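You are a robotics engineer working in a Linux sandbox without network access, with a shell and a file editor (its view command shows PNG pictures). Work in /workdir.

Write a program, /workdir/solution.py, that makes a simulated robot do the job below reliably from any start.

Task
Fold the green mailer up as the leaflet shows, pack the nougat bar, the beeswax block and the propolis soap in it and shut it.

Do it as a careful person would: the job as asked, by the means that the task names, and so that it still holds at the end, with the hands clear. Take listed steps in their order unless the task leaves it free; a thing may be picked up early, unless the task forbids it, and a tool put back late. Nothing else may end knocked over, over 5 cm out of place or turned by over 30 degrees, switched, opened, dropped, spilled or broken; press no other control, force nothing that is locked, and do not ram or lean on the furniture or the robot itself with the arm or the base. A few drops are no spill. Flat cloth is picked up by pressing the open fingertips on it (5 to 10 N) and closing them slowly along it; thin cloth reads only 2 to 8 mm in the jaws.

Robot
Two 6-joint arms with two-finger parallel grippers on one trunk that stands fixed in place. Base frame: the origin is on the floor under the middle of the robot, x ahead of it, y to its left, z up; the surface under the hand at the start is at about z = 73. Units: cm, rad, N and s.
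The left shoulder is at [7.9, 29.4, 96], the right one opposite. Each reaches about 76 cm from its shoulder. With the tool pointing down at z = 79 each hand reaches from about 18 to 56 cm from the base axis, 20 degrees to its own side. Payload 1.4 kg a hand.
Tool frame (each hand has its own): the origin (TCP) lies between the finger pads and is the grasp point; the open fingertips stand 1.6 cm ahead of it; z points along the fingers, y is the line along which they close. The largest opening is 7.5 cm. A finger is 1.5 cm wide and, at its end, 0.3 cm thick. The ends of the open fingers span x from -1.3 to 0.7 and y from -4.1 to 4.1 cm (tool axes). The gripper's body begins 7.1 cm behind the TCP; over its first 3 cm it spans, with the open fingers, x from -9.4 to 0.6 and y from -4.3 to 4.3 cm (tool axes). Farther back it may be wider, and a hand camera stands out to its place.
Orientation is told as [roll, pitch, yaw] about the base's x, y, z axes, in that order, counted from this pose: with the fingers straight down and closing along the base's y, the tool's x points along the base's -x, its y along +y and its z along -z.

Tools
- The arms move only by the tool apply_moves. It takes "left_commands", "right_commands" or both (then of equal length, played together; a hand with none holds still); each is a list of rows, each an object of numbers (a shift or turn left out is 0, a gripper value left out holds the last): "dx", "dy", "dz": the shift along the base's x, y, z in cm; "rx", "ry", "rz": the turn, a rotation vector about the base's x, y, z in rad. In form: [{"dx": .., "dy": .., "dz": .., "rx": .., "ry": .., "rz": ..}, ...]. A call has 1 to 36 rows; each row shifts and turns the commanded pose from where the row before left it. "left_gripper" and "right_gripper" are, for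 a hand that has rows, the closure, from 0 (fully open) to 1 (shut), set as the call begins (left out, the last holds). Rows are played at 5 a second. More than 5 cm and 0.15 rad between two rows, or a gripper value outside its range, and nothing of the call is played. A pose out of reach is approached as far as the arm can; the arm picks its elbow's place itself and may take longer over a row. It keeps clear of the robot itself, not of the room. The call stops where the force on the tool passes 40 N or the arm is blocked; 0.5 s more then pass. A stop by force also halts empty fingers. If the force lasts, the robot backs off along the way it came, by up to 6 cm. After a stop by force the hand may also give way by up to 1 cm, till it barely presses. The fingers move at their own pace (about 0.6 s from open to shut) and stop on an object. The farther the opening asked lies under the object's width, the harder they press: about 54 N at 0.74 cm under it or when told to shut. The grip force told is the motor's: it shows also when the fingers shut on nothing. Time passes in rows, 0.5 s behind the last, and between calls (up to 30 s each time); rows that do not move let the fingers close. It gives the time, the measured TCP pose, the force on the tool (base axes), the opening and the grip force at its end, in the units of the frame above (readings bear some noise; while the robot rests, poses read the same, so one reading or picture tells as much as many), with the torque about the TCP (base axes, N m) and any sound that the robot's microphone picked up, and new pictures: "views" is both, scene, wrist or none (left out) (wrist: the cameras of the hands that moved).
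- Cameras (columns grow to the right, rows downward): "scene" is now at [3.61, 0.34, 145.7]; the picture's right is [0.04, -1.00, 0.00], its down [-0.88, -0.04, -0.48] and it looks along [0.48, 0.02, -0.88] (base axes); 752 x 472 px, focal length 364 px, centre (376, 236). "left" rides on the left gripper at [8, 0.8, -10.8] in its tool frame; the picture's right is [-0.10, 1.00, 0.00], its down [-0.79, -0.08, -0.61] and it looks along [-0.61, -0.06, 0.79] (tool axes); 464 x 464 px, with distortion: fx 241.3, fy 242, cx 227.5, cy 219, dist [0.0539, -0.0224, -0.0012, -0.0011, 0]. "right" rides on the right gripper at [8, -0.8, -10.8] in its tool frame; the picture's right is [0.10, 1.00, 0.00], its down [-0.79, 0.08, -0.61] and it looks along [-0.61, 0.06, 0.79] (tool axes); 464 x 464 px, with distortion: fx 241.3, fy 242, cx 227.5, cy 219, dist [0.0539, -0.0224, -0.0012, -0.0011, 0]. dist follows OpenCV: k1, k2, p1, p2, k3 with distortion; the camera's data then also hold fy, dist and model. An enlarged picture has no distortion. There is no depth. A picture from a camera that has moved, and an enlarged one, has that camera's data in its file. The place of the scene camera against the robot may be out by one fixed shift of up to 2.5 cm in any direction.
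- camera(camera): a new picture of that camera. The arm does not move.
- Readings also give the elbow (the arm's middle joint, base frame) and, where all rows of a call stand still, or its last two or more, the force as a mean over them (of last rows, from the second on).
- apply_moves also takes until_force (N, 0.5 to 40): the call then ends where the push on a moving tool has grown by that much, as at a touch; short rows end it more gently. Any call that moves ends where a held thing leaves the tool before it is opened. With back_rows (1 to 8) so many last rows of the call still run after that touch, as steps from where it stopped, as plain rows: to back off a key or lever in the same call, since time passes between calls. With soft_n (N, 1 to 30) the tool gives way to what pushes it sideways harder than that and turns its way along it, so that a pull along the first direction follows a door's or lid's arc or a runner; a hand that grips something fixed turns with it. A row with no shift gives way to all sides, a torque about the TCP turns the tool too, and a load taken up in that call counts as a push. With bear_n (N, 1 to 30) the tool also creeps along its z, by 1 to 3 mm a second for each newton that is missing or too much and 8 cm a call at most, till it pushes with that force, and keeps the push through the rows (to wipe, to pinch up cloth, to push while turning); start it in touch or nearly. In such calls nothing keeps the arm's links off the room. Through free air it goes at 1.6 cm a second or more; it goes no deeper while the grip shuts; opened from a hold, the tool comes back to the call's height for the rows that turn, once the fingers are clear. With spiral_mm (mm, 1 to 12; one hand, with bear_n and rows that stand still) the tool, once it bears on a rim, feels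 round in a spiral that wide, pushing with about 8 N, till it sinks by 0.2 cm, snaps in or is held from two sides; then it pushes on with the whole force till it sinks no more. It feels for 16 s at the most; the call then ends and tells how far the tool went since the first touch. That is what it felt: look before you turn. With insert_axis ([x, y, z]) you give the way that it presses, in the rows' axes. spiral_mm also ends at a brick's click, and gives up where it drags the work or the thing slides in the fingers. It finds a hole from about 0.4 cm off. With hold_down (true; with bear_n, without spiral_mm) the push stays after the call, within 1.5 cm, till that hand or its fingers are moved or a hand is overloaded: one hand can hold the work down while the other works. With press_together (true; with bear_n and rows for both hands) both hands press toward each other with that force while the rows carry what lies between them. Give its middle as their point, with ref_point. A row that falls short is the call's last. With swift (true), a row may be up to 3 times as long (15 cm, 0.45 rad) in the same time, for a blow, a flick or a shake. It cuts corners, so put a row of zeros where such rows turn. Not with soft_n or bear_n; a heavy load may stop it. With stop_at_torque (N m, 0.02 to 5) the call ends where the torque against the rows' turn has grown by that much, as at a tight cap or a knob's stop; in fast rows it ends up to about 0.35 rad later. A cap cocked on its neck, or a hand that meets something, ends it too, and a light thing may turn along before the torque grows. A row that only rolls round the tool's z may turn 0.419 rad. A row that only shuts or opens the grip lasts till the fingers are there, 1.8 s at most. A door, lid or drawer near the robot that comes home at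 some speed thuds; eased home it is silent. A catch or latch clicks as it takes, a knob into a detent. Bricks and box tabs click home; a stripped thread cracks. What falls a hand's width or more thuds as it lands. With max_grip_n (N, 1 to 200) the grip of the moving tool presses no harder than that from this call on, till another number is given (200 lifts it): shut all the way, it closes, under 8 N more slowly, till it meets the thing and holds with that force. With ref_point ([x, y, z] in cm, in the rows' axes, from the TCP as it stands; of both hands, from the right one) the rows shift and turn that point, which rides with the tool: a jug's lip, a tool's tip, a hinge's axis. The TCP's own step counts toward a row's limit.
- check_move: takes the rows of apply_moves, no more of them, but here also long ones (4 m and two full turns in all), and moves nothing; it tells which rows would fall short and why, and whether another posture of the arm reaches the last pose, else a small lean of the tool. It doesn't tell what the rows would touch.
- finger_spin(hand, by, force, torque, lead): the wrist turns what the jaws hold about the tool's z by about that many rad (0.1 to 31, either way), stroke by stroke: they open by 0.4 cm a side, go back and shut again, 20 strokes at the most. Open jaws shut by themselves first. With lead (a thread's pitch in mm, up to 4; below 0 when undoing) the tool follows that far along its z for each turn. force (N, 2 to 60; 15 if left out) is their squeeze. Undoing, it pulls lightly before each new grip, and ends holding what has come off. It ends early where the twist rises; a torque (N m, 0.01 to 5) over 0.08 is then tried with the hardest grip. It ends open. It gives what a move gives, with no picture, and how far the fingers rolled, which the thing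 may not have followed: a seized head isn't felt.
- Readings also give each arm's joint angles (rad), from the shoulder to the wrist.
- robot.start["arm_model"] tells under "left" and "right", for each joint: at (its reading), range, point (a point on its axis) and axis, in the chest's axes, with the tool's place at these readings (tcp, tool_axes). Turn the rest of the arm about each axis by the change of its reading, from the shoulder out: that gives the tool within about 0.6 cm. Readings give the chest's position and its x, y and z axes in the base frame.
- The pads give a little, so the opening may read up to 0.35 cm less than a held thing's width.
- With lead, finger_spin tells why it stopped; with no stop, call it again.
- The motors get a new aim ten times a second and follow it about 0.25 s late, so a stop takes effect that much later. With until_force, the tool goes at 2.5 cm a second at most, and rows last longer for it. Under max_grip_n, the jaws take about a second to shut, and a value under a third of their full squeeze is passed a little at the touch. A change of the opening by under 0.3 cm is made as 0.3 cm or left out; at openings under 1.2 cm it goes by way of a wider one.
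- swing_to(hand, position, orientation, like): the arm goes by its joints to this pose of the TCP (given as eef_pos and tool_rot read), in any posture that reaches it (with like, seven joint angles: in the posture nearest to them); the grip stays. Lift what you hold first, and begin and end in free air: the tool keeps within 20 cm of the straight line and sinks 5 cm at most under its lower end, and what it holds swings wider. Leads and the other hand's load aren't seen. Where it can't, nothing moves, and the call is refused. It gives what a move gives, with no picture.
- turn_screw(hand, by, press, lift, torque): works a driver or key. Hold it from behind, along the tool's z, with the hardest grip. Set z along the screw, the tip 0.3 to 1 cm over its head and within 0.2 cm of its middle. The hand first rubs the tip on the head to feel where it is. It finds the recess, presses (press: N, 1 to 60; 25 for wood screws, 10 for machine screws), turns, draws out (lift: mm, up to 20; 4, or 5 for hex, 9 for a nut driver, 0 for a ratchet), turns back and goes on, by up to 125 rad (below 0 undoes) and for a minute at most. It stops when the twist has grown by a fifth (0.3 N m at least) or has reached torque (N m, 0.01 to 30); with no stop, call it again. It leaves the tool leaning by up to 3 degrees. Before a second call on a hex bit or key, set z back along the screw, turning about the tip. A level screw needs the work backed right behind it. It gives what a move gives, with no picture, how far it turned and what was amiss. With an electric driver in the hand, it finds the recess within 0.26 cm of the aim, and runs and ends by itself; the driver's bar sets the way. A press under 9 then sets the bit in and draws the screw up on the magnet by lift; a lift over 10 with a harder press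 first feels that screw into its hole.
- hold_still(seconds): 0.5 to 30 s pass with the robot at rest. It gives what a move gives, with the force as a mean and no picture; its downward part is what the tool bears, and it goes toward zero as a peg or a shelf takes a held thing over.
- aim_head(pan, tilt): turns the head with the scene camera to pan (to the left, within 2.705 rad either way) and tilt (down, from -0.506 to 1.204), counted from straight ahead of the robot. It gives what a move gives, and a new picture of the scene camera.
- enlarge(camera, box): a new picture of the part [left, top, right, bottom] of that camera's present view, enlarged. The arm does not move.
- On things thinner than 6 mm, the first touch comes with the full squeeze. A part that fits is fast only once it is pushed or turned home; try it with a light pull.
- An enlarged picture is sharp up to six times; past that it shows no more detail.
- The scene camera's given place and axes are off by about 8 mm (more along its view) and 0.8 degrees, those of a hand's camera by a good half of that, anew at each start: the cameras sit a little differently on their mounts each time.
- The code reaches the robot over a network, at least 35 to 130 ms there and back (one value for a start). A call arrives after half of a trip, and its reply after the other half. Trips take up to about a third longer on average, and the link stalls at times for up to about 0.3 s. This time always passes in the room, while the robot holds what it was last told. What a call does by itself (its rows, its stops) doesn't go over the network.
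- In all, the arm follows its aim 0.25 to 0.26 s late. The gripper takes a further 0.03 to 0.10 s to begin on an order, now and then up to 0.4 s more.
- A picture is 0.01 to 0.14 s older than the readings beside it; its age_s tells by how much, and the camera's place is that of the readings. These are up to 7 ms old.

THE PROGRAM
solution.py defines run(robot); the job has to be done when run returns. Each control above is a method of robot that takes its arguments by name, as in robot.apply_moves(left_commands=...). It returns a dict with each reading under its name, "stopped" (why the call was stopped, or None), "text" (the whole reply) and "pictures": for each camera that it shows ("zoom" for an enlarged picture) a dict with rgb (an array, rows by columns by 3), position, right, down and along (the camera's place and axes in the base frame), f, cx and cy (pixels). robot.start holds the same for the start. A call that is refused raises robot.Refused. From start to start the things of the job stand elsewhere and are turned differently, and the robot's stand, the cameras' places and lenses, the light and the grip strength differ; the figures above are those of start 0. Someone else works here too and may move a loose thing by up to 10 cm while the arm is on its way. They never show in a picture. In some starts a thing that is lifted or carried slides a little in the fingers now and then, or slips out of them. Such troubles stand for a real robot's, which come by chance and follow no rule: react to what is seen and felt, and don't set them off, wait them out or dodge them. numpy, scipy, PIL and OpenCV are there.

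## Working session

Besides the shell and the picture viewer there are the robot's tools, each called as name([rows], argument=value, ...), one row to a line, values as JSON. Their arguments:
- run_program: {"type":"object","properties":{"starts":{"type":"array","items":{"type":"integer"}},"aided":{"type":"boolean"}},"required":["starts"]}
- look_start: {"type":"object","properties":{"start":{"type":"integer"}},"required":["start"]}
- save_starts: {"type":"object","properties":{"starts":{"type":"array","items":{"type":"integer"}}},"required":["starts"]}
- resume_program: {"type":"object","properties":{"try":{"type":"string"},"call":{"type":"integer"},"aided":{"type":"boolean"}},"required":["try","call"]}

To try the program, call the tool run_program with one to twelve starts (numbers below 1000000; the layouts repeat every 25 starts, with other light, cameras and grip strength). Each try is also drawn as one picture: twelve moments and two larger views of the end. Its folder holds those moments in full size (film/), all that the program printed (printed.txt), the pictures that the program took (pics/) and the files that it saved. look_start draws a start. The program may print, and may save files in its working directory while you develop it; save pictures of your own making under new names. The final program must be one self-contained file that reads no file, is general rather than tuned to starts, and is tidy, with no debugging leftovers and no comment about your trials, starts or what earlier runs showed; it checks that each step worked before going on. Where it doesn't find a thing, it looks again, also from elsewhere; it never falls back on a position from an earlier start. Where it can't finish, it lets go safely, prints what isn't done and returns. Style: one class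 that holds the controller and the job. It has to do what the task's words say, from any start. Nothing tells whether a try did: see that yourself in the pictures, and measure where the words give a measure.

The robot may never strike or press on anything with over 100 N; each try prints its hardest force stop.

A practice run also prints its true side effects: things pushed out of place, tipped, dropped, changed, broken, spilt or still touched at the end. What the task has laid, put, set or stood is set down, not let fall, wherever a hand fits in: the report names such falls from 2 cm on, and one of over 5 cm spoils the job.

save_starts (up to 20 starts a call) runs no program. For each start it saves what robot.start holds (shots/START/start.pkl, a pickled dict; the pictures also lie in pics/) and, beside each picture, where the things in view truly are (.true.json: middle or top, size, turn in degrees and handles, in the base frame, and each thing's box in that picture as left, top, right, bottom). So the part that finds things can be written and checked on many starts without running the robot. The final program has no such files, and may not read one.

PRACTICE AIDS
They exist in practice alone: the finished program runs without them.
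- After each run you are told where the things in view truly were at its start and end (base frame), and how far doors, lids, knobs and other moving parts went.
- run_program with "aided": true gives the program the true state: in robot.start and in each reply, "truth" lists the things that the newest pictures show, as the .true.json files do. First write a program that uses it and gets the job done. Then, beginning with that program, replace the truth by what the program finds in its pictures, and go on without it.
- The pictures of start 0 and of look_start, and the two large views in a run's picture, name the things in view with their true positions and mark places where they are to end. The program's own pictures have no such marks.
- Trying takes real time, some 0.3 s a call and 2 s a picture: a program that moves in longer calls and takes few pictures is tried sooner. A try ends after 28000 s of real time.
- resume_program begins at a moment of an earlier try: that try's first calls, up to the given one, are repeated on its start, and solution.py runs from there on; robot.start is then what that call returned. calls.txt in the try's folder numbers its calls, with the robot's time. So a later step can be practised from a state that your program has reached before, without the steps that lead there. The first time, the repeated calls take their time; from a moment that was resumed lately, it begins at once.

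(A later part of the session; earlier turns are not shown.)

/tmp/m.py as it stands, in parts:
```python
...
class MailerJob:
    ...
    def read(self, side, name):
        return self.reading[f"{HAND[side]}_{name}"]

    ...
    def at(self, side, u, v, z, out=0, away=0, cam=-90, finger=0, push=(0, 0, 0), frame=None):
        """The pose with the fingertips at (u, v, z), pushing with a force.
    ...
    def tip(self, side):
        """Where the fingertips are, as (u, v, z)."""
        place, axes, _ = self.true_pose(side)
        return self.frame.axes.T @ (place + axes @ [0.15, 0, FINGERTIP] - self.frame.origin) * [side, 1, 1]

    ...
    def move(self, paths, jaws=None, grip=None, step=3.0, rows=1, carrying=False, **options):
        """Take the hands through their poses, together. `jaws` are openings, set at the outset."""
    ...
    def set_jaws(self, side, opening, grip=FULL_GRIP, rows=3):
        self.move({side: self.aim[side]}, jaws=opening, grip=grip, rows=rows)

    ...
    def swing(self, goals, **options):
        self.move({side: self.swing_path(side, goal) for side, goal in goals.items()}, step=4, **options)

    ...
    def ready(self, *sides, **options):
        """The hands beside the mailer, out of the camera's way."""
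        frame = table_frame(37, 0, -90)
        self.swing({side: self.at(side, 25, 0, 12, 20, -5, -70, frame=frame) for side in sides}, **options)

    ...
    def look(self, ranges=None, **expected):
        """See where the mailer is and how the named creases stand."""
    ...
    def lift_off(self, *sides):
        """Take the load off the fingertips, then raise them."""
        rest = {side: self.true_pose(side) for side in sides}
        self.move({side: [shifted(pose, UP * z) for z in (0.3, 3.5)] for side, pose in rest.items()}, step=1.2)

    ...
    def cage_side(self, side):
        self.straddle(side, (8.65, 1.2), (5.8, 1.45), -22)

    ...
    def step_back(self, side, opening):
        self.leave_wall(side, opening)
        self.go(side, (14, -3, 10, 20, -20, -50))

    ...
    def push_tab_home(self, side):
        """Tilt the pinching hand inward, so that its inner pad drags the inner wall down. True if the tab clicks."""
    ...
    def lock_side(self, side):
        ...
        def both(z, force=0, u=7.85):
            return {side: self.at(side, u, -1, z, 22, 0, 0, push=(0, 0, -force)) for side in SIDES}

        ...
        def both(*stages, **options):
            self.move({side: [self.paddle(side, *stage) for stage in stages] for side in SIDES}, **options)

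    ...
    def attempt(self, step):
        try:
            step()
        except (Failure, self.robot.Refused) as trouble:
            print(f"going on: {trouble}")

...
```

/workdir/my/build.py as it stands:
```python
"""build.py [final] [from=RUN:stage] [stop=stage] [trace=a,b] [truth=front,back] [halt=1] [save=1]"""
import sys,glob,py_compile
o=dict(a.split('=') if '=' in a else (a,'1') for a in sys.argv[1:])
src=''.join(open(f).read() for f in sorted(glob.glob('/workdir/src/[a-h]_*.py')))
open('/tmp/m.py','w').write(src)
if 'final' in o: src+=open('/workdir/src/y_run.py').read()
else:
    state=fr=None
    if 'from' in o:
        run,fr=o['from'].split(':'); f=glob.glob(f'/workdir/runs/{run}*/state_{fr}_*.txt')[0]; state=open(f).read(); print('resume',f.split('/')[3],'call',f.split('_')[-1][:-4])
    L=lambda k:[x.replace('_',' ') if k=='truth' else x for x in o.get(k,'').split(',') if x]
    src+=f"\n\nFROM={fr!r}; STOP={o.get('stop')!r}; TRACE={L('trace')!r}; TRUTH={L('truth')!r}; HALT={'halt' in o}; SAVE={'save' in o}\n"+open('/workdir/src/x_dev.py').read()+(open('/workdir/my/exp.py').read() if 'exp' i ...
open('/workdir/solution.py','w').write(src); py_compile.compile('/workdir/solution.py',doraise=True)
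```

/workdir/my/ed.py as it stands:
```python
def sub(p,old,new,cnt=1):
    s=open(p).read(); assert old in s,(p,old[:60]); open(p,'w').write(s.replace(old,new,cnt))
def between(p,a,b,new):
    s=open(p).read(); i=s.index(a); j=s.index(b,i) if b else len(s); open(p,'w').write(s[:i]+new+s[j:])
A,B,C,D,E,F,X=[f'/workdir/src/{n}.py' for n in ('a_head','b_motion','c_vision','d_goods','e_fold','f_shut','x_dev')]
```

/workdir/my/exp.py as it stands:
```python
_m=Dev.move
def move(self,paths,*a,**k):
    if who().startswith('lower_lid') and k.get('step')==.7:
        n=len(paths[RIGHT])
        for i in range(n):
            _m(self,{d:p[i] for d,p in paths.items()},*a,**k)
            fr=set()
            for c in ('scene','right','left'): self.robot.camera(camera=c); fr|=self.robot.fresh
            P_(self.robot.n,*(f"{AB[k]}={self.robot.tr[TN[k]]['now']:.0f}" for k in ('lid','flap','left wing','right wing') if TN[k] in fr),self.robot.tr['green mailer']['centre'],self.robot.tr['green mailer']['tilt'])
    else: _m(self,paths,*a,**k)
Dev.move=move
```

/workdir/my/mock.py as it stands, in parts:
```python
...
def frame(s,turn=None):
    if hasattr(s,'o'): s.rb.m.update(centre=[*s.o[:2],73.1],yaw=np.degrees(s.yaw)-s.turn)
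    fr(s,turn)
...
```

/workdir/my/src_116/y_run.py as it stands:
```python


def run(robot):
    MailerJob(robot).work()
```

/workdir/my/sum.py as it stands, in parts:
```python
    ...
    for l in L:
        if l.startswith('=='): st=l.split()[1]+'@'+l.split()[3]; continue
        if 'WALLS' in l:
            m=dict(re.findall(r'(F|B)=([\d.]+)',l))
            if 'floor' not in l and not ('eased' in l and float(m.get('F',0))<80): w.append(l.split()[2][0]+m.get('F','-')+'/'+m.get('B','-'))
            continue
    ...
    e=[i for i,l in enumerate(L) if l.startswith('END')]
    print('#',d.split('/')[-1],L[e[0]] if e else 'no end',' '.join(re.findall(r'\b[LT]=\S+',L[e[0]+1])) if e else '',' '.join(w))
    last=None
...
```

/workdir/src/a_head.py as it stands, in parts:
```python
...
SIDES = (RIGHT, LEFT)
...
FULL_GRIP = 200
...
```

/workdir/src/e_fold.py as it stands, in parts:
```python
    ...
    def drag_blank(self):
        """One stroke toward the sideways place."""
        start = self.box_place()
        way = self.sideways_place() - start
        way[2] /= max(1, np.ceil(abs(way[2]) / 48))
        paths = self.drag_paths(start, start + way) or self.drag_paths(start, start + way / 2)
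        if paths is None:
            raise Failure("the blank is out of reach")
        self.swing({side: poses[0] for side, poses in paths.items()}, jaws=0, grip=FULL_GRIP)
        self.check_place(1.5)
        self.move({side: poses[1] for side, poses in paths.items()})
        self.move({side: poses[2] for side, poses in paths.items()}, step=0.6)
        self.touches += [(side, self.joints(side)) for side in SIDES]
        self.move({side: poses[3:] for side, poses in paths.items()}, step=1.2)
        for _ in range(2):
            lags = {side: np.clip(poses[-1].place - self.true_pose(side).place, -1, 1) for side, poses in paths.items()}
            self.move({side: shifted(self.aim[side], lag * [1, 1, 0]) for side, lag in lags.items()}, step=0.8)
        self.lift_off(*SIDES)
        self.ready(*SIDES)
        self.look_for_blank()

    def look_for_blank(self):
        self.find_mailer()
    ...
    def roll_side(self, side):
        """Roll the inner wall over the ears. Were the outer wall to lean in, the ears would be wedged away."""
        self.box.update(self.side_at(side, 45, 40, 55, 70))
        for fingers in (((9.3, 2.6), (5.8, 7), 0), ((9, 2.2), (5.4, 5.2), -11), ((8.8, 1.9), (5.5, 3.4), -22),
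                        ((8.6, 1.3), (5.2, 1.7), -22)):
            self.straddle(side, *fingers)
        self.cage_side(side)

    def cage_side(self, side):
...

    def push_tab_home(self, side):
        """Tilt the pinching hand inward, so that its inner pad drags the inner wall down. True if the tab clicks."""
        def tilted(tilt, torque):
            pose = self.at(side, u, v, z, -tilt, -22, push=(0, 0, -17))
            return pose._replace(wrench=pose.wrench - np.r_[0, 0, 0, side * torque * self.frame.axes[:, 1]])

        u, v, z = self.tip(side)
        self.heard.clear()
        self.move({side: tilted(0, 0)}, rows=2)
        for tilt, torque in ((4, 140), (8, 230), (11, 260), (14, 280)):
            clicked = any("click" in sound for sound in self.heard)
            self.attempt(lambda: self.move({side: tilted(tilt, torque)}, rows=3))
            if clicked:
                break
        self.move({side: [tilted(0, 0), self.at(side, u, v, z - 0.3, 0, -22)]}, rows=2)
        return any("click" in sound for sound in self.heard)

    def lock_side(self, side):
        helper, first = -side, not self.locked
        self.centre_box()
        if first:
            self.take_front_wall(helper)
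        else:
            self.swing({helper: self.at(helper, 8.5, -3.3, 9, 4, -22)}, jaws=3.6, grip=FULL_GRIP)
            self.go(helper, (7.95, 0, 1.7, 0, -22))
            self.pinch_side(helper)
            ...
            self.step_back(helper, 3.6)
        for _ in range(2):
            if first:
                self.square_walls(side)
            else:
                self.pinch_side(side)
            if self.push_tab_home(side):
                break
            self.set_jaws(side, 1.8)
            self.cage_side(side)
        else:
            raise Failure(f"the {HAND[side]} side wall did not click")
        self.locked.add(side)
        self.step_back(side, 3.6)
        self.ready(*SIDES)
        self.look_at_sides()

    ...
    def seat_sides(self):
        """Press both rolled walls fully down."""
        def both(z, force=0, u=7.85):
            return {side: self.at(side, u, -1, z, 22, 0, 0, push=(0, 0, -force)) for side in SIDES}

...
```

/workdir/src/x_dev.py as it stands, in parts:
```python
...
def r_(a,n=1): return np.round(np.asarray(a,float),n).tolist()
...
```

```bash
cd /workdir && python - <<'E'
s=open('my/sum.py').read()
a=s.index("            if 'floor' not in l"); b=s.index("            continue\n",a)
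s=s[:a]+"            if 'pushed' in l or ('righted' in l and float(m.get('F',0))>80): w.append(l.split()[2][0]+m.get('F','-')+'/'+m.get('B','-'))\n"+s[b:]
s=s.replace(r"r'\b[LT]=\S+'",r"r'\b(?:[LT]|Rt|Lt)=\S+'")
open('my/sum.py','w').write(s)
E
```

```text
(no output)
```

run_program(starts=[101,102,104,106,110,120], aided=true)

```text
start 101: the program ran to its end; ended at 756 s after 505 calls; force stops 0; side effects: none; picture: runs/135_start101/film.png
truly, at the start (base frame, cm): green mailer middle [38.5, 5.2, 73.1], turned 143.0 degrees; nougat bar middle [26.6, 34.5, 73.8], turned -174.0 degrees; green mailer inside top [38.2, 4.8, 73.3], turned 143.0 degrees; beeswax block middle [33.3, 27.2, 73.8], turned 79.0 degrees; propolis soap middle [44.4, -16.0, 73.9], turned 101.0 degrees; green mailer right lid wing middle [22.9, -0.5, 73.1], turned to 0.0 degrees (shut 90.0, open 0.0); green mailer lid middle [30.0, -5.9, 73.1], turned to -0.0 degrees (shut 90.0, open 0.0); green mailer back wall middle [34.2, -0.5, 73.1], turned to -0.0 degrees (shut 90.0, open 0.0); green mailer right back ear middle [26.4, 5.7, 73.1], turned to 0.0 degrees (shut 90.0, open 0.0); green mailer tuck flap middle [26.0, -11.1, 73.1], turned to -0.0 degrees (shut 90.0, open 0.0); green mailer right front ear middle [34.8, 16.7, 73.1], turned to -0.0 degrees (shut 90.0, open 0.0); green mailer right inner wall middle [25.7, 15.0, 73.1], turned to 0.0 degrees (shut 90.0, open 0.0); green mailer right wall top middle [27.8, 13.4, 73.1], turned to -0.0 degrees (shut 90.0, open 0.0); green mailer left lid wing middle [37.0, -11.4, 73.1], turned to 0.0 degrees (shut 90.0, open 0.0); green mailer right outer wall middle [29.9, 11.7, 73.1], turned to -0.0 degrees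 (shut 90.0, open 0.0); green mailer left back ear middle [42.2, -6.4, 73.1], turned to 0.0 degrees (shut 90.0, open 0.0)
truly, at the end (base frame, cm): green mailer middle [40.4, 0.5, 73.1], turned -88.0 degrees; green mailer left wall top middle [40.1, 8.5, 78.0], turned to 78.5 degrees (shut 90.0, open 0.0); green mailer left outer wall middle [40.1, 8.8, 75.6], turned to 89.5 degrees (shut 90.0, open 0.0); green mailer right wall top middle [40.7, -7.5, 78.0], turned to 76.0 degrees (shut 90.0, open 0.0); green mailer left front ear middle [37.4, 8.4, 75.4], turned to 89.4 degrees (shut 90.0, open 0.0); green mailer left inner wall middle [40.1, 8.1, 75.8], turned to 100.4 degrees (shut 90.0, open 0.0); green mailer left lid wing middle [40.2, 7.7, 76.0], turned to 88.7 degrees (shut 90.0, open 0.0); green mailer right outer wall middle [40.7, -7.9, 75.6], turned to 89.6 degrees (shut 90.0, open 0.0); green mailer right front ear middle [38.0, -7.6, 75.4], turned to 89.4 degrees (shut 90.0, open 0.0); green mailer right inner wall middle [40.7, -7.2, 75.8], turned to 102.9 degrees (shut 90.0, open 0.0); green mailer right lid wing middle [40.7, -6.7, 76.0], turned to 88.7 degrees (shut 90.0, open 0.0); green mailer lid middle [40.4, 0.5, 77.7], turned to 91.5 degrees (shut 90.0, open 0.0); green mailer front wall middle [35.7, 0.3, 75.5], turned to 89.1 degrees (shut 90.0, open 0.0); green mailer tuck flap middle [36.0, 0.3, 75.4], turned to 87.9 degrees (shut 90.0, open 0.0); green mailer back wall middle [45.0, 0.7, 75.6], turned to 91.4 degrees (shut 90.0, open 0.0); leaflet middle [72.3, -8.8, 86.3], turned -85.0 degrees
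truly, parts that move: green mailer right lid wing turns from 90 (shut) to 0 (open) degrees: 0 at the start, -0.6 to 142.3 on the way, 88.7 at the end; green mailer lid turns from 90 (shut) to 0 (open) degrees: -0 at the start, -39.3 to 91.5 on the way, 91.5 at the end; green mailer back wall turns from 90 (shut) to 0 (open) degrees: -0 at the start, -0 to 138.3 on the way, 91.4 at the end; green mailer right back ear turns from 90 (shut) to 0 (open) degrees: 0 at the start, -6.2 to 138 on the way, 88 at the end; green mailer tuck flap turns from 90 (shut) to 0 (open) degrees: -0 at the start, -16.5 to 111.2 on the way, 87.9 at the end; green mailer right front ear turns from 90 (shut) to 0 (open) degrees: -0 at the start, -8.4 to 138.6 on the way, 89.4 at the end; green mailer right inner wall turns from 90 (shut) to 0 (open) degrees: 0 at the start, 0 to 109.9 on the way, 102.9 at the end; green mailer right wall top turns from 90 (shut) to 0 (open) degrees: -0 at the start, -0 to 85.5 on the way, 76 at the end
trying again: a move was stopped (stopped in row 13 (right hand): the held thing left the tool; the commanded pose is now the measured one)

start 102: the program ran to its end; ended at 825 s after 602 calls; force stops 0; side effects: none; picture: runs/135_start102/film.png
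truly, at the start (base frame, cm): green mailer middle [43.4, -0.5, 73.1], turned -132.0 degrees; nougat bar middle [49.7, 27.1, 73.8], turned -130.0 degrees; green mailer inside top [43.7, -0.8, 73.3], turned -132.0 degrees; beeswax block middle [37.2, 15.2, 73.8], turned -52.0 degrees; propolis soap middle [36.7, -27.3, 73.9], turned -41.0 degrees; green mailer front wall middle [38.2, 4.1, 73.1], turned to 0.0 degrees (shut 90.0, open 0.0); green mailer right inner wall middle [32.7, -12.6, 73.1], turned to 0.0 degrees (shut 90.0, open 0.0); green mailer right wall top middle [34.4, -10.6, 73.1], turned to -0.0 degrees (shut 90.0, open 0.0); green mailer left front ear middle [44.9, 11.5, 73.1], turned to -0.0 degrees (shut 90.0, open 0.0); green mailer right outer wall middle [36.3, -8.6, 73.1], turned to -0.0 degrees (shut 90.0, open 0.0); green mailer right front ear middle [31.7, -3.4, 73.1], turned to -0.0 degrees (shut 90.0, open 0.0); green mailer right back ear middle [41.9, -12.6, 73.1], turned to 0.0 degrees (shut 90.0, open 0.0); green mailer left outer wall middle [50.6, 7.5, 73.1], turned to -0.0 degrees (shut 90.0, open 0.0); green mailer right lid wing middle [47.9, -16.5, 73.1], turned to 0.0 degrees (shut 90.0, open 0.0); green mailer left wall top middle [52.4, 9.5, 73.1], turned to -0.0 degrees (shut 90.0, open 0.0); green mailer left inner wall middle [54.2, 11.5, 73.1], turned to 0.0 degrees (shut 90.0, open 0.0)
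truly, at the end (base frame, cm): green mailer middle [39.5, 0.7, 73.1], turned -91.0 degrees; nougat bar middle [41.0, 36.5, 73.8], turned 164.0 degrees; green mailer inside top [39.9, 0.7, 73.3], turned -91.0 degrees; beeswax block middle [41.1, 48.4, 73.8], turned -15.0 degrees; propolis soap middle [40.5, -36.7, 73.9], turned 15.0 degrees; green mailer left inner wall middle [39.7, 15.6, 77.5], turned to 0.9 degrees (shut 90.0, open 0.0); green mailer left wall top middle [39.7, 13.4, 76.0], turned to 0.8 degrees (shut 90.0, open 0.0); green mailer right wall top middle [39.3, -10.5, 77.3], turned to 49.4 degrees (shut 90.0, open 0.0); green mailer left outer wall middle [39.6, 11.1, 74.5], turned to 32.9 degrees (shut 90.0, open 0.0); green mailer right inner wall middle [39.3, -8.2, 78.1], turned to 66.7 degrees (shut 90.0, open 0.0); green mailer left front ear middle [36.1, 9.2, 75.9], turned to 76.6 degrees (shut 90.0, open 0.0); green mailer left back ear middle [43.4, 9.3, 76.0], turned to 72.2 degrees (shut 90.0, open 0.0); green mailer left lid wing middle [49.0, 9.5, 81.1], turned to -1.4 degrees (shut 90.0, open 0.0); green mailer right outer wall middle [39.3, -9.1, 75.0], turned to 51.5 degrees (shut 90.0, open 0.0); green mailer right front ear middle [35.8, -7.8, 75.9], turned to 72.8 degrees (shut 90.0, open 0.0); green mailer right lid wing middle [48.7, -8.3, 81.1], turned to -0.5 degrees (shut 90.0, open 0.0)
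truly, parts that move: green mailer front wall turns from 90 (shut) to 0 (open) degrees: 0 at the start, 0 to 140.4 on the way, 72.6 at the end; green mailer right inner wall turns from 90 (shut) to 0 (open) degrees: 0 at the start, 0 to 113.3 on the way, 66.7 at the end; green mailer right wall top turns from 90 (shut) to 0 (open) degrees: -0 at the start, -0 to 91.6 on the way, 49.4 at the end; green mailer left front ear turns from 90 (shut) to 0 (open) degrees: -0 at the start, -10.5 to 151.9 on the way, 76.6 at the end; green mailer right outer wall turns from 90 (shut) to 0 (open) degrees: -0 at the start, -0 to 92.7 on the way, 51.5 at the end; green mailer right front ear turns from 90 (shut) to 0 (open) degrees: -0 at the start, -10.5 to 136.7 on the way, 72.8 at the end; green mailer right back ear turns from 90 (shut) to 0 (open) degrees: 0 at the start, -4.6 to 137.3 on the way, 87.6 at the end; green mailer left outer wall turns from 90 (shut) to 0 (open) degrees: -0 at the start, -0 to 87.8 on the way, 32.9 at the end
stopped: a step did not work after several tries; not done: fold the mailer, pack the nougat bar, pack the beeswax block, pack the propolis soap, shut the mailer

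start 104: the program ran to its end; ended at 824 s after 599 calls; force stops 2, the hardest at 55 N; side effects: none; picture: runs/135_start104/film.png
truly, at the start (base frame, cm): green mailer middle [45.9, -2.7, 73.1], turned 117.0 degrees; nougat bar middle [44.2, 19.8, 73.8], turned -15.0 degrees; green mailer inside top [45.5, -2.9, 73.3], turned 117.0 degrees; beeswax block middle [31.6, 18.8, 73.8], turned -82.0 degrees; propolis soap middle [59.1, -31.2, 73.9], turned -105.0 degrees; green mailer left lid wing middle [37.4, -17.0, 73.1], turned to 0.0 degrees (shut 90.0, open 0.0); green mailer lid middle [33.4, -9.0, 73.1], turned to -0.0 degrees (shut 90.0, open 0.0); green mailer left back ear middle [44.2, -14.7, 73.1], turned to 0.0 degrees (shut 90.0, open 0.0); green mailer tuck flap middle [27.6, -11.9, 73.1], turned to -0.0 degrees (shut 90.0, open 0.0); green mailer back wall middle [39.5, -5.9, 73.1], turned to -0.0 degrees (shut 90.0, open 0.0); green mailer right inner wall middle [38.6, 11.7, 73.1], turned to 0.0 degrees (shut 90.0, open 0.0); green mailer right back ear middle [35.2, 3.1, 73.1], turned to 0.0 degrees (shut 90.0, open 0.0); green mailer left outer wall middle [50.7, -12.3, 73.1], turned to -0.0 degrees (shut 90.0, open 0.0); green mailer right wall top middle [39.8, 9.3, 73.1], turned to -0.0 degrees (shut 90.0, open 0.0); green mailer right lid wing middle [29.4, -1.1, 73.1], turned to 0.0 degrees (shut 90.0, open 0.0); green mailer left wall top middle [51.9, -14.8, 73.1], turned to -0.0 degrees (shut 90.0, open 0.0)
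truly, at the end (base frame, cm): green mailer middle [28.7, -18.8, 76.9], turned -55.0 degrees; nougat bar middle [40.0, 36.4, 73.8], turned -15.0 degrees; beeswax block middle [40.0, 48.2, 73.8], turned -15.0 degrees; propolis soap middle [39.1, -37.2, 73.9], turned -166.0 degrees; green mailer right front ear middle [33.7, -25.8, 81.3], turned to 70.9 degrees (shut 90.0, open 0.0); green mailer right inner wall middle [37.6, -24.4, 79.8], turned to 64.6 degrees (shut 90.0, open 0.0); green mailer right wall top middle [37.9, -26.7, 79.1], turned to 46.3 degrees (shut 90.0, open 0.0); green mailer right outer wall middle [35.6, -26.3, 77.9], turned to 44.2 degrees (shut 90.0, open 0.0); green mailer front wall middle [27.6, -19.6, 82.5], turned to 72.9 degrees (shut 90.0, open 0.0); green mailer right back ear middle [37.6, -23.3, 75.2], turned to 64.9 degrees (shut 90.0, open 0.0); green mailer right lid wing middle [43.7, -19.2, 73.6], turned to -0.4 degrees (shut 90.0, open 0.0); green mailer back wall middle [32.9, -15.9, 73.5], turned to 62.3 degrees (shut 90.0, open 0.0); green mailer lid middle [38.5, -11.9, 73.6], turned to -11.7 degrees (shut 90.0, open 0.0); green mailer left front ear middle [24.0, -11.8, 81.3], turned to 76.2 degrees (shut 90.0, open 0.0); green mailer left back ear middle [27.6, -9.0, 75.3], turned to 69.3 degrees (shut 90.0, open 0.0); green mailer left outer wall middle [23.6, -9.7, 77.7], turned to 33.1 degrees (shut 90.0, open 0.0)
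truly, parts that move: green mailer left lid wing turns from 90 (shut) to 0 (open) degrees: 0 at the start, 0 to 0.8 on the way, 0.7 at the end; green mailer lid turns from 90 (shut) to 0 (open) degrees: -0 at the start, -36.4 to 2 on the way, -11.7 at the end; green mailer left back ear turns from 90 (shut) to 0 (open) degrees: 0 at the start, -1 to 138.7 on the way, 69.3 at the end; green mailer tuck flap turns from 90 (shut) to 0 (open) degrees: -0 at the start, -0 to 1.2 on the way, 1.2 at the end; green mailer back wall turns from 90 (shut) to 0 (open) degrees: -0 at the start, -0.1 to 136.8 on the way, 62.3 at the end; green mailer right inner wall turns from 90 (shut) to 0 (open) degrees: 0 at the start, 0 to 112.5 on the way, 64.6 at the end; green mailer right back ear turns from 90 (shut) to 0 (open) degrees: 0 at the start, -8.7 to 129.9 on the way, 64.9 at the end; green mailer left outer wall turns from 90 (shut) to 0 (open) degrees: -0 at the start, -0 to 83.8 on the way, 33.1 at the end
trying again: a move was stopped (stopped in row 4 (right hand): the force on the tool passed its limit at 55 N (the readings are from after the stop); the commanded pose is now the measured one)
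going on: a move was stopped (stopped in row 8 (right hand): the arm was blocked; the commanded pose is now the measured one)
trying again: the nougat bar is not squarely in the jaws
trying again: a move was stopped (stopped in row 3 (right hand): the force on the tool passed its limit at 40 N (the readings are from after the stop); the commanded pose is now the measured one)
trying again: a hand did not get where it should
going on: a hand did not get where it should
trying again: a hand did not get where it should
trying again: a step did not work after several tries
trying again: a hand did not get where it should
trying again: a hand did not get where it should
trying again: a hand did not get where it should
trying again: a step did not work after several tries
trying again: a hand did not get where it should
trying again: a hand did not get where it should
trying again: a hand did not get where it should
trying again: a step did not work after several tries
trying again: a hand did not get where it should
trying again: a hand did not get where it should
trying again: a hand did not get where it should
trying again: a step did not work after several tries
stopped: a step did not work after several tries; not done: fold the mailer, pack the nougat bar, pack the beeswax block, pack the propolis soap, shut the mailer

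start 106: the program ran to its end; ended at 882 s after 592 calls; force stops 0; side effects: none; picture: runs/135_start106/film.png
truly, at the start (base frame, cm): green mailer middle [30.5, -4.7, 73.1], turned 51.0 degrees; nougat bar middle [28.1, 25.8, 73.8], turned 100.0 degrees; green mailer inside top [30.2, -4.5, 73.3], turned 51.0 degrees; beeswax block middle [52.2, 7.9, 73.8], turned -28.0 degrees; propolis soap middle [43.9, -29.2, 73.9], turned -72.0 degrees; green mailer left front ear middle [29.5, -16.8, 73.1], turned to -0.0 degrees (shut 90.0, open 0.0); green mailer front wall middle [35.9, -9.2, 73.1], turned to 0.0 degrees (shut 90.0, open 0.0); green mailer left outer wall middle [23.7, -13.1, 73.1], turned to -0.0 degrees (shut 90.0, open 0.0); green mailer right back ear middle [31.5, 7.3, 73.1], turned to 0.0 degrees (shut 90.0, open 0.0); green mailer right lid wing middle [25.3, 11.0, 73.1], turned to 0.0 degrees (shut 90.0, open 0.0); green mailer left wall top middle [22.0, -15.2, 73.1], turned to 0.0 degrees (shut 90.0, open 0.0); green mailer left inner wall middle [20.3, -17.2, 73.1], turned to 0.0 degrees (shut 90.0, open 0.0); green mailer right wall top middle [39.1, 5.7, 73.1], turned to -0.0 degrees (shut 90.0, open 0.0); green mailer right inner wall middle [40.7, 7.7, 73.1], turned to -0.0 degrees (shut 90.0, open 0.0); green mailer right outer wall middle [37.3, 3.6, 73.1], turned to -0.0 degrees (shut 90.0, open 0.0); green mailer lid middle [19.7, 4.1, 73.1], turned to -0.0 degrees (shut 90.0, open 0.0)
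truly, at the end (base frame, cm): green mailer middle [43.2, -2.6, 73.1], turned -66.0 degrees; nougat bar middle [46.0, -2.0, 74.1], turned 110.0 degrees; beeswax block middle [40.8, 0.4, 74.1], turned -73.0 degrees; propolis soap middle [43.0, -6.5, 74.2], turned -73.0 degrees; green mailer right lid wing middle [46.0, -9.4, 79.1], turned to 87.4 degrees (shut 90.0, open 0.0); green mailer right wall top middle [46.5, -10.0, 78.0], turned to 80.8 degrees (shut 90.0, open 0.0); green mailer right outer wall middle [46.6, -10.3, 75.6], turned to 89.5 degrees (shut 90.0, open 0.0); green mailer right inner wall middle [46.3, -9.6, 75.7], turned to 98.3 degrees (shut 90.0, open 0.0); green mailer tuck flap middle [38.8, -4.6, 82.3], turned to 51.1 degrees (shut 90.0, open 0.0); green mailer left wall top middle [40.0, 4.7, 78.0], turned to 84.1 degrees (shut 90.0, open 0.0); green mailer left lid wing middle [40.1, 3.9, 79.1], turned to 87.4 degrees (shut 90.0, open 0.0); green mailer left outer wall middle [39.9, 5.0, 75.6], turned to 89.4 degrees (shut 90.0, open 0.0); green mailer left inner wall middle [40.1, 4.3, 75.7], turned to 95.0 degrees (shut 90.0, open 0.0); green mailer front wall middle [39.0, -4.5, 75.5], turned to 90.8 degrees (shut 90.0, open 0.0); green mailer left front ear middle [37.6, 3.6, 75.4], turned to 89.4 degrees (shut 90.0, open 0.0); green mailer lid middle [44.0, -2.3, 80.5], turned to 54.9 degrees (shut 90.0, open 0.0)
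truly, parts that move: green mailer left front ear turns from 90 (shut) to 0 (open) degrees: -0 at the start, -12 to 143.1 on the way, 89.4 at the end; green mailer front wall turns from 90 (shut) to 0 (open) degrees: 0 at the start, 0 to 141.1 on the way, 90.8 at the end; green mailer left outer wall turns from 90 (shut) to 0 (open) degrees: -0 at the start, -0 to 90.6 on the way, 89.4 at the end; green mailer right back ear turns from 90 (shut) to 0 (open) degrees: 0 at the start, -6.3 to 135.8 on the way, 89.4 at the end; green mailer right lid wing turns from 90 (shut) to 0 (open) degrees: 0 at the start, -0.4 to 142.1 on the way, 87.4 at the end; green mailer left wall top turns from 90 (shut) to 0 (open) degrees: 0 at the start, 0 to 99.4 on the way, 84.1 at the end; green mailer left inner wall turns from 90 (shut) to 0 (open) degrees: 0 at the start, 0 to 111.1 on the way, 95 at the end; green mailer right wall top turns from 90 (shut) to 0 (open) degrees: -0 at the start, -0.4 to 91.1 on the way, 80.8 at the end
stopped: a step did not work after several tries; not done: shut the mailer

start 110: the program ran to its end; ended at 717 s after 483 calls; force stops 0; side effects: none; picture: runs/135_start110/film.png
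truly, at the start (base frame, cm): green mailer middle [41.4, -1.3, 73.1], turned -98.0 degrees; nougat bar middle [40.6, 29.1, 73.8], turned -138.0 degrees; green mailer inside top [41.8, -1.3, 73.3], turned -98.0 degrees; beeswax block middle [58.7, 29.0, 73.8], turned -22.0 degrees; propolis soap middle [34.1, -27.5, 73.9], turned 160.0 degrees; green mailer right front ear middle [33.2, -10.2, 73.1], turned to -0.0 degrees (shut 90.0, open 0.0); green mailer front wall middle [34.4, -0.3, 73.1], turned to 0.0 degrees (shut 90.0, open 0.0); green mailer right outer wall middle [39.9, -11.9, 73.1], turned to -0.0 degrees (shut 90.0, open 0.0); green mailer right wall top middle [39.5, -14.6, 73.1], turned to -0.0 degrees (shut 90.0, open 0.0); green mailer left front ear middle [35.9, 9.6, 73.1], turned to -0.0 degrees (shut 90.0, open 0.0); green mailer right inner wall middle [39.2, -17.2, 73.1], turned to 0.0 degrees (shut 90.0, open 0.0); green mailer left wall top middle [43.2, 12.1, 73.1], turned to -0.0 degrees (shut 90.0, open 0.0); green mailer left outer wall middle [42.9, 9.4, 73.1], turned to -0.0 degrees (shut 90.0, open 0.0); green mailer left inner wall middle [43.6, 14.7, 73.1], turned to 0.0 degrees (shut 90.0, open 0.0); green mailer right back ear middle [46.9, -12.1, 73.1], turned to 0.0 degrees (shut 90.0, open 0.0); green mailer back wall middle [48.4, -2.2, 73.1], turned to -0.0 degrees (shut 90.0, open 0.0)
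truly, at the end (base frame, cm): green mailer middle [40.1, 0.7, 73.1], turned -87.0 degrees; green mailer left wall top middle [39.6, 8.7, 78.0], turned to 76.5 degrees (shut 90.0, open 0.0); green mailer right wall top middle [40.5, -7.3, 78.0], turned to 75.1 degrees (shut 90.0, open 0.0); green mailer left outer wall middle [39.6, 9.0, 75.6], turned to 89.6 degrees (shut 90.0, open 0.0); green mailer left front ear middle [36.9, 8.5, 75.4], turned to 89.4 degrees (shut 90.0, open 0.0); green mailer left inner wall middle [39.6, 8.3, 75.8], turned to 102.5 degrees (shut 90.0, open 0.0); green mailer left lid wing middle [39.7, 7.9, 76.0], turned to 88.7 degrees (shut 90.0, open 0.0); green mailer right front ear middle [37.8, -7.5, 75.4], turned to 89.4 degrees (shut 90.0, open 0.0); green mailer right outer wall middle [40.5, -7.7, 75.6], turned to 89.6 degrees (shut 90.0, open 0.0); green mailer right inner wall middle [40.5, -7.0, 75.8], turned to 103.7 degrees (shut 90.0, open 0.0); green mailer right lid wing middle [40.5, -6.6, 76.0], turned to 88.7 degrees (shut 90.0, open 0.0); green mailer lid middle [40.1, 0.7, 77.7], turned to 91.5 degrees (shut 90.0, open 0.0); green mailer front wall middle [35.4, 0.4, 75.5], turned to 89.1 degrees (shut 90.0, open 0.0); green mailer tuck flap middle [35.7, 0.4, 75.4], turned to 87.9 degrees (shut 90.0, open 0.0); green mailer back wall middle [44.7, 0.9, 75.6], turned to 91.4 degrees (shut 90.0, open 0.0)
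truly, parts that move: green mailer right front ear turns from 90 (shut) to 0 (open) degrees: -0 at the start, -9.7 to 135 on the way, 89.4 at the end; green mailer front wall turns from 90 (shut) to 0 (open) degrees: 0 at the start, 0 to 140.1 on the way, 89.1 at the end; green mailer right outer wall turns from 90 (shut) to 0 (open) degrees: -0 at the start, -0 to 91.4 on the way, 89.6 at the end; green mailer right wall top turns from 90 (shut) to 0 (open) degrees: -0 at the start, -0 to 85.9 on the way, 75.1 at the end; green mailer left front ear turns from 90 (shut) to 0 (open) degrees: -0 at the start, -9.7 to 147.9 on the way, 89.4 at the end; green mailer right inner wall turns from 90 (shut) to 0 (open) degrees: 0 at the start, 0 to 110.5 on the way, 103.7 at the end; green mailer left wall top turns from 90 (shut) to 0 (open) degrees: -0 at the start, -0 to 99.4 on the way, 76.5 at the end; green mailer left outer wall turns from 90 (shut) to 0 (open) degrees: -0 at the start, -0 to 90.6 on the way, 89.6 at the end

start 120: the program ran to its end; ended at 735 s after 537 calls; force stops 0; side effects: none; picture: runs/135_start120/film.png
truly, at the start (base frame, cm): green mailer middle [34.7, -4.5, 73.1], turned 108.0 degrees; nougat bar middle [33.4, 24.3, 73.8], turned -1.0 degrees; green mailer inside top [34.3, -4.6, 73.3], turned 108.0 degrees; beeswax block middle [20.4, 16.8, 73.8], turned 143.0 degrees; propolis soap middle [41.5, -29.5, 73.9], turned -54.0 degrees; green mailer right wall top middle [30.5, 8.3, 73.1], turned to 0.0 degrees (shut 90.0, open 0.0); green mailer right inner wall middle [29.7, 10.8, 73.1], turned to 0.0 degrees (shut 90.0, open 0.0); green mailer left outer wall middle [38.0, -14.7, 73.1], turned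 to -0.0 degrees (shut 90.0, open 0.0); green mailer left wall top middle [38.9, -17.3, 73.1], turned to -0.0 degrees (shut 90.0, open 0.0); green mailer right outer wall middle [31.3, 5.7, 73.1], turned to -0.0 degrees (shut 90.0, open 0.0); green mailer left back ear middle [31.2, -16.1, 73.1], turned to 0.0 degrees (shut 90.0, open 0.0); green mailer left inner wall middle [39.7, -19.9, 73.1], turned to -0.0 degrees (shut 90.0, open 0.0); green mailer right front ear middle [38.1, 7.1, 73.1], turned to -0.0 degrees (shut 90.0, open 0.0); green mailer left front ear middle [44.4, -11.8, 73.1], turned to -0.0 degrees (shut 90.0, open 0.0); green mailer right back ear middle [25.0, 2.8, 73.1], turned to 0.0 degrees (shut 90.0, open 0.0); green mailer back wall middle [28.0, -6.7, 73.1], turned to -0.0 degrees (shut 90.0, open 0.0)
truly, at the end (base frame, cm): green mailer middle [33.2, -36.9, 77.0], turned 32.0 degrees; nougat bar middle [40.4, 37.1, 73.8], turned -14.0 degrees; green mailer inside top [33.0, -36.6, 76.8], turned 32.0 degrees; beeswax block middle [40.2, 48.7, 73.8], turned 166.0 degrees; propolis soap middle [40.7, -36.5, 73.9], turned 15.0 degrees; green mailer right inner wall middle [38.6, -28.2, 79.9], turned to 66.6 degrees (shut 90.0, open 0.0); green mailer right wall top middle [40.9, -27.9, 79.2], turned to 39.5 degrees (shut 90.0, open 0.0); green mailer right front ear middle [40.1, -32.1, 81.4], turned to 77.6 degrees (shut 90.0, open 0.0); green mailer right outer wall middle [40.7, -30.3, 78.0], turned to 51.1 degrees (shut 90.0, open 0.0); green mailer right back ear middle [38.2, -28.6, 75.4], turned to 69.6 degrees (shut 90.0, open 0.0); green mailer front wall middle [33.7, -37.7, 82.8], turned to 72.5 degrees (shut 90.0, open 0.0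); green mailer right lid wing middle [34.4, -22.2, 73.7], turned to 0.1 degrees (shut 90.0, open 0.0); green mailer back wall middle [30.6, -32.8, 73.6], turned to 68.1 degrees (shut 90.0, open 0.0); green mailer lid middle [26.9, -27.0, 73.7], turned to -15.2 degrees (shut 90.0, open 0.0); green mailer tuck flap middle [23.5, -21.5, 73.3], turned to 1.2 degrees (shut 90.0, open 0.0); green mailer left front ear middle [25.7, -41.2, 81.5], turned to 72.7 degrees (shut 90.0, open 0.0)
truly, parts that move: green mailer right wall top turns from 90 (shut) to 0 (open) degrees: 0 at the start, 0 to 76.7 on the way, 39.5 at the end; green mailer right inner wall turns from 90 (shut) to 0 (open) degrees: 0 at the start, 0 to 112.6 on the way, 66.6 at the end; green mailer left outer wall turns from 90 (shut) to 0 (open) degrees: -0 at the start, -0 to 85.4 on the way, 39.7 at the end; green mailer left wall top turns from 90 (shut) to 0 (open) degrees: -0 at the start, -0 to 8.8 on the way, 1.3 at the end; green mailer right outer wall turns from 90 (shut) to 0 (open) degrees: -0 at the start, -0 to 92.5 on the way, 51.1 at the end; green mailer left back ear turns from 90 (shut) to 0 (open) degrees: 0 at the start, -0.8 to 134.3 on the way, 67.9 at the end; green mailer left inner wall turns from 90 (shut) to 0 (open) degrees: -0 at the start, -0 to 7.6 on the way, 1.3 at the end; green mailer right front ear turns from 90 (shut) to 0 (open) degrees: -0 at the start, -7 to 152.8 on the way, 77.6 at the end
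trying again: a move was stopped (stopped in row 5 (left hand): the held thing left the tool; the commanded pose is now the measured one)
going on: a hand did not get where it should
trying again: a hand did not get where it should
going on: a hand did not get where it should
trying again: a hand did not get where it should
trying again: a hand did not get where it should
trying again: a hand did not get where it should
trying again: a step did not work after several tries
trying again: a hand did not get where it should
trying again: a hand did not get where it should
trying again: a hand did not get where it should
trying again: a step did not work after several tries
trying again: a hand did not get where it should
trying again: a hand did not get where it should
trying again: a hand did not get where it should
trying again: a step did not work after several tries
trying again: a hand did not get where it should
trying again: a hand did not get where it should
trying again: a hand did not get where it should
trying again: a step did not work after several tries
trying again: a hand did not get where it should
trying again: a hand did not get where it should
trying again: a hand did not get where it should
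trying again: a step did not work after several tries
stopped: a step did not work after several tries; not done: fold the mailer, pack the nougat bar, pack the beeswax block, pack the propolis soap, shut the mailer
```

```bash
cd /workdir && python my/sum.py 135 10
```

```text
# 135_start101 END 504 755.6 0 L=92 Lt=78 Rt=76 r90.2/89.4 ! p90.3/89.2 ! p89.9/89.0
   pack_goods@341 LET GO 404 (' ((right hand): the held thing left the tool; the commanded pose is
# 135_start102 END 601 825.0 5 Lt=1 Rt=49 r90.0/89.8 ! p89.5/89.1 r89.9/90.4 ! p88.9/89.2 r90.2/90.2 ! p89.8/89.3 r90.4/90.5 ! p90.1/90.2 r90.1/89.7 ! p89.2/88.7 r90.2/89.4 ! p89.3/88.6
   lock_sides@230 STOP 384 right_wall:1390 meet the robot's body; short by 0.4 cm
    LET GO 595 ('a step did not work after several tries')
# 135_start104 END 598 823.5 5 L=-12 Rt=46 r89.9/89.7 ! p89.4/89.2 r91.5/90.9 ! p91.1/90.5
   clear_table@25 STOP 43 park:1010 (right hand):  55 N 
    LET GO 43 (' ((right hand):  55 N 
    STOP 45 put_back:959 the arm can't take that pose from this posture; short by 0.
    STOP 54 let_go:1761 (right hand): the arm was blocked; the commanded pose is now
    limit approach:930 right 3 -1.0
    LET GO 79 ('the nougat bar is not squarely in the jaws')
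   lock_sides@298 STOP 422 carry_box:1213 (right hand):  40 N 
    LET GO 422 (' ((right hand):  40 N 
    STOP 433 carry_box:1212 joint 4 at its end ; short by 0.8 cm
    LET GO 435 ('a hand did not get where it should')
# 135_start106 END 591 881.6 1 L=55 T=51 Lt=84 Rt=81 r91.7/89.2 ! p91.0/88.8 ! p90.4/88.8
   pack_goods@352 DESYNC 353 carry:1239 left [0.31,2.09]
   shut_lid@449 LET GO 585 ('a step did not work after several tries')
# 135_start110 END 482 717.0 0 L=92 T=88 Lt=76 Rt=75 r90.4/89.5 ! p90.0/89.3 ! p89.8/89.0
# 135_start120 END 536 734.6 5 L=-15 T=1 
   clear_table@25 LET GO 59 (' ((left hand): the held thing left the tool; the commanded pose is n
    STOP 94 withdraw:1750 joint 4 at its end ; short by 0.5 cm
    limit withdraw:1750 left 3 0.7
   lock_sides@279 STOP 305 right_wall:1393 meet the other arm; short by 0.6 cm
    STOP 312 leave_wall:1374 meet the other arm; short by 0.3 cm
    STOP 315 withdraw:1750 meet the other arm; short by 2.8 cm
    LET GO 317 ('a hand did not get where it should')
    STOP 319 withdraw:1750 meet the other arm; short by 2.3 cm
    STOP 330 carry_box:1212 joint 6 at its end ; short by 0.3 cm
    LET GO 332 ('a hand did not get where it should')
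```

```bash
cd /workdir && sed -n '/== lock_sides/,$p' runs/135_start102/log.txt | cut -c1-150 | head -16; echo; sed -n '/== lock_sides/,/== pack/p' runs/135_start110/log.txt | grep "pushed\|look_at_sides\|seat" | cut -c1-150
```

```text
== lock_sides call 230 t 337.6
 L235 take_front_wall:1261 [40.8,-0.2,-90.6] 0.99 d[-0.5,0.1,0.4]
  WALLS 248 rolled F=82.2 B=59.0 Rt=72.3 t 0
 L252 square_walls:1406 [40.9,-0.1,-89.6] 0.99 d[-0.5,0.0,1.4] F=81/81 B=57/59
  WALLS 259 righted F=76.0 B=90.3 Rt=67.3 t 0
 L265 square_walls:1410 [41.2,-0.1,-89.8] 0.98 d[-0.4,0.1,1.2] t1 F=78/78 Lbe(73/85)
  WALLS 272 righted F=90.0 B=89.8 Rt=69.9 t 1
  heard click push_tab_home:1425
  WALLS 283 pushed F=89.5 B=89.1 Rt=72.1 t 1
 L289 look_at_sides:1474 [39.9,-0.6,-91.1] 0.97 d[-0.5,0.1,0.9] F=72 B=66 L=-16 Lo=31/31 Rfe(90/73) Rbe(90/69) Ro(90/52) Rt(90/48) Ri(90/66)
 L294 take_front_wall:1261 [39.8,-0.6,-91.0] 0.96 d[-0.4,0.1,1.0] t1 Rfe(90/72) Rbe(90/69) Ro(90/48) Ri(90/66)
  WALLS 307 rolled F=82.4 B=60.0 Rt=61.8 t 0
 L311 square_walls:1406 [39.8,-0.4,-90.0] 0.99 d[-0.5,0.0,1.0] F=82/82 B=59/60 Rt(75/62)
  WALLS 318 righted F=75.3 B=90.8 Rt=63.2 t 0
 L324 square_walls:1410 [40.0,-0.4,-88.9] 0.99 d[-0.4,0.0,1.1] t1 F=77/77 Lfe(77/66) Lbe(73/84)
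  WALLS 331 righted F=89.9 B=90.4 Rt=66.9 t 1

  WALLS 309 pushed F=90.0 B=89.3 Rt=77.2 t 0
 L315 look_at_sides:1474 [40.8,0.2,-87.1] 0.99 d[0.0,-0.2,-0.1] F=90 B=89 L=-15/-15 Lfe(75/83) Lbe(68/82) Lo=32/33 Rt(90/76) Ri(90/103)
  WALLS 342 pushed F=89.8 B=89.0 Rt=75.1 t 0
 L348 look_at_sides:1474 [40.7,0.6,-87.3] 0.99 d[0.0,-0.1,0.7] F=90/90 B=88 L=-14/-15 Lt(90/76) Li(90/102) Rt(90/75) Ri(90/104)
 L354 seat_sides:1490 [40.8,0.6,-87.2] 0.98 d[0.1,-0.1,0.8] Lt(90/76) Li(90/102) Rt(90/75) Ri(90/104)
```

```bash
cd /workdir && sed -n '/== lock_sides/,$p' runs/135_start104/log.txt | grep -v heard | cut -c1-130 | head -22; echo; sed -n '/== lock_sides/,$p' runs/135_start120/log.txt | cut -c1-130 | head -9;
```

```text
== lock_sides call 298 t 438.4
 L303 take_front_wall:1261 [39.8,-0.0,-91.1] 0.99 d[0.5,0.5,-0.1] t1
  WALLS 316 rolled F=82.1 B=59.3 Rt=73.9 t 0
 L320 square_walls:1406 [39.8,0.1,-90.3] 0.99 d[0.5,0.4,0.7] F=81/80 B=58/59
  WALLS 327 righted F=75.5 B=90.1 Rt=67.5 t 0
 L333 square_walls:1410 [39.6,0.1,-89.9] 0.97 d[0.5,0.5,0.1] t1 F=78/77
  WALLS 340 righted F=89.9 B=89.7 Rt=70.4 t 1
  WALLS 351 pushed F=89.4 B=89.2 Rt=72.1 t 1
 L357 look_at_sides:1474 [39.6,-0.1,-91.6] 0.97 d[0.5,0.5,0.4] F=72 B=64 L=-11 Lo=35/35 Rfe(90/72) Rbe(90/68) Ro(90/51) Rt(90/48) 
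 L362 take_front_wall:1261 [39.5,-0.3,-91.6] 0.96 d[0.6,0.5,0.4] Rfe(90/72) Rbe(90/66) Ro(90/48) Ri(90/65)
  STOP 373 roll_side:1361 stopped in row 4 (right hand): the held thing left the tool; the commanded pose is now the measured one 
  WALLS 376 rolled F=83.2 B=58.5 Rt=61.0 t 0
 L380 square_walls:1406 [39.4,-0.3,-90.7] 0.99 d[0.5,0.4,0.3] F=83/83 B=56/58 Rt(75/61)
  WALLS 387 righted F=75.0 B=91.2 Rt=63.1 t 0
 L393 square_walls:1410 [39.6,-0.4,-89.9] 0.97 d[0.5,0.5,0.1] t1 F=77/76
  WALLS 400 righted F=91.5 B=90.9 Rt=67.9 t 1
  WALLS 411 pushed F=91.1 B=90.5 Rt=70.6 t 1
 L419 look_at_sides:1474 [37.2,-4.1,-77.7] 0.75 d[9.8,9.9,-36.7] t57 F=67/73 B=98/68 L=20/-14 Lo=86/35 Rfe(90/73) Rbe(90/69) Ro(90
  STOP 422 carry_box:1213 stopped in row 3 (right hand): the force on the tool passed its limit at 40 N (the readings are from aft
 LET GO 422 Failure('a move was stopped (stopped in row 3 (right hand): the force on the tool passed its limit at 40 N (the readin
 L431 repeat:1779 [32.3,-5.2,78.9] 0.74 d[5.0,6.2,123.9] t55 B(98/63) L(20/-12) Rfe(90/71) Rbe(90/65) Ro(90/45) Rt(90/48) Ri(90/66
  STOP 433 carry_box:1212 None ['row 10 (row 10: joint 4 at its end (1 is at the shoulder); short by 0.8 cm and 0.07 rad)']

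== lock_sides call 279 t 424.0
 L284 take_front_wall:1261 [40.4,0.2,271.3] 0.99 d[-0.2,-0.0,0.3] t1
  WALLS 297 rolled F=82.7 B=59.5 Rt=72.5 t 0
 L301 square_walls:1406 [40.4,0.4,273.2] 0.99 d[-0.3,-0.1,0.2] F=84/82 B=55/60
  STOP 305 right_wall:1393 None ['row 1 (row 1: the arm would meet the other arm; short by 0.6 cm and 0.035 rad)']
  STOP 306 right_wall:1393 None ['row 1 (row 1: the arm would meet the other arm; short by 2.2 cm and 0.105 rad)']
  STOP 307 right_wall:1393 None ['row 1 (row 1: the arm would meet the other arm; short by 2.3 cm and 0.105 rad)']
  WALLS 310 righted F=74.5 B=83.0 Rt=66.2 t 0
  STOP 312 leave_wall:1374 None ['row 2 (row 2: the arm would meet the other arm; short by 0.3 cm and 0.017 rad)']
```

```bash
cd /workdir; for r in 101 102 104 106 110 120; do grep " cal" runs/135_start$r/log.txt | tail -1 | cut -c1-100; done; cat > /tmp/e.py <<'E'
exec(open('my/ed.py').read())
s=open(E).read()
i=s.index("    def push_tab_home(self"); j=s.index("    def lock_side(self")
s=s[:i]+'''    def push_tab_home(self, side):
        """Tilt the pinching hand inward, so that its inner pad drags the inner wall down. True if the tab clicks."""
        def tilted(tilt, torque, force=17):
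            pose = self.at(side, u, v, z, -tilt, -22, push=(0, 0, -force))
            return pose._replace(wrench=pose.wrench - np.r_[0, 0, 0, side * torque * self.frame.axes[:, 1]])

        u, v, z = self.tip(side)
        self.heard.clear()
        self.move({side: tilted(0, 0)}, rows=2)
        self.attempt(lambda: self.move({side: [tilted(4, 140), tilted(8, 230), tilted(12, 260), tilted(15, 280)]}, rows=3))
        # Tilting back under the grip would draw the tab out again.
        self.move({side: tilted(14, 110, 9)}, rows=2)
        self.move({side: [tilted(10, 0, 0), self.at(side, 7.6, 0, 1.7, 0, -22)]}, jaws=3.4, rows=1)
        return any("click" in sound for sound in self.heard)

'''+s[j:]
s=s.replace('''            self.set_jaws(side, 1.8)
            self.cage_side(side)
''','''            self.cage_side(side)
''').replace("        self.step_back(side, 3.6)\n","        self.step_back(side, 6)\n")
i=s.index("        def both(z, force=0, u=7.85):"); j=s.index("        self.lift_off(*SIDES)\n        self.ready(*SIDES)\n        self.look()\n\n    def lock_sides")
s=s[:i]+'''        def both(u, z, force=0):
            return {side: self.at(side, u, -0.5, z, 55, push=(0.2 * force, 0, -force)) for side in SIDES}

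        self.swing(both(10, 10), jaws=0, grip=FULL_GRIP)
        self.move(both(6.8, 6.2))
        self.move(both(6.8, 4.9, 16), rows=4)
'''+s[j:]
open(E,'w').write(s)
E
python /tmp/e.py; python my/build.py from=135_start102:lock_sides stop=pack_goods halt trace=push_tab_home,seat_sides truth=right_top,left_top
```

```text
== shut_lid call 465 t 695.5
== lock_sides call 230 t 337.6
== lock_sides call 298 t 438.4
== shut_lid call 449 t 668.5
== shut_lid call 443 t 658.2
== lock_sides call 279 t 424.0
resume 135_start102 call 230
```

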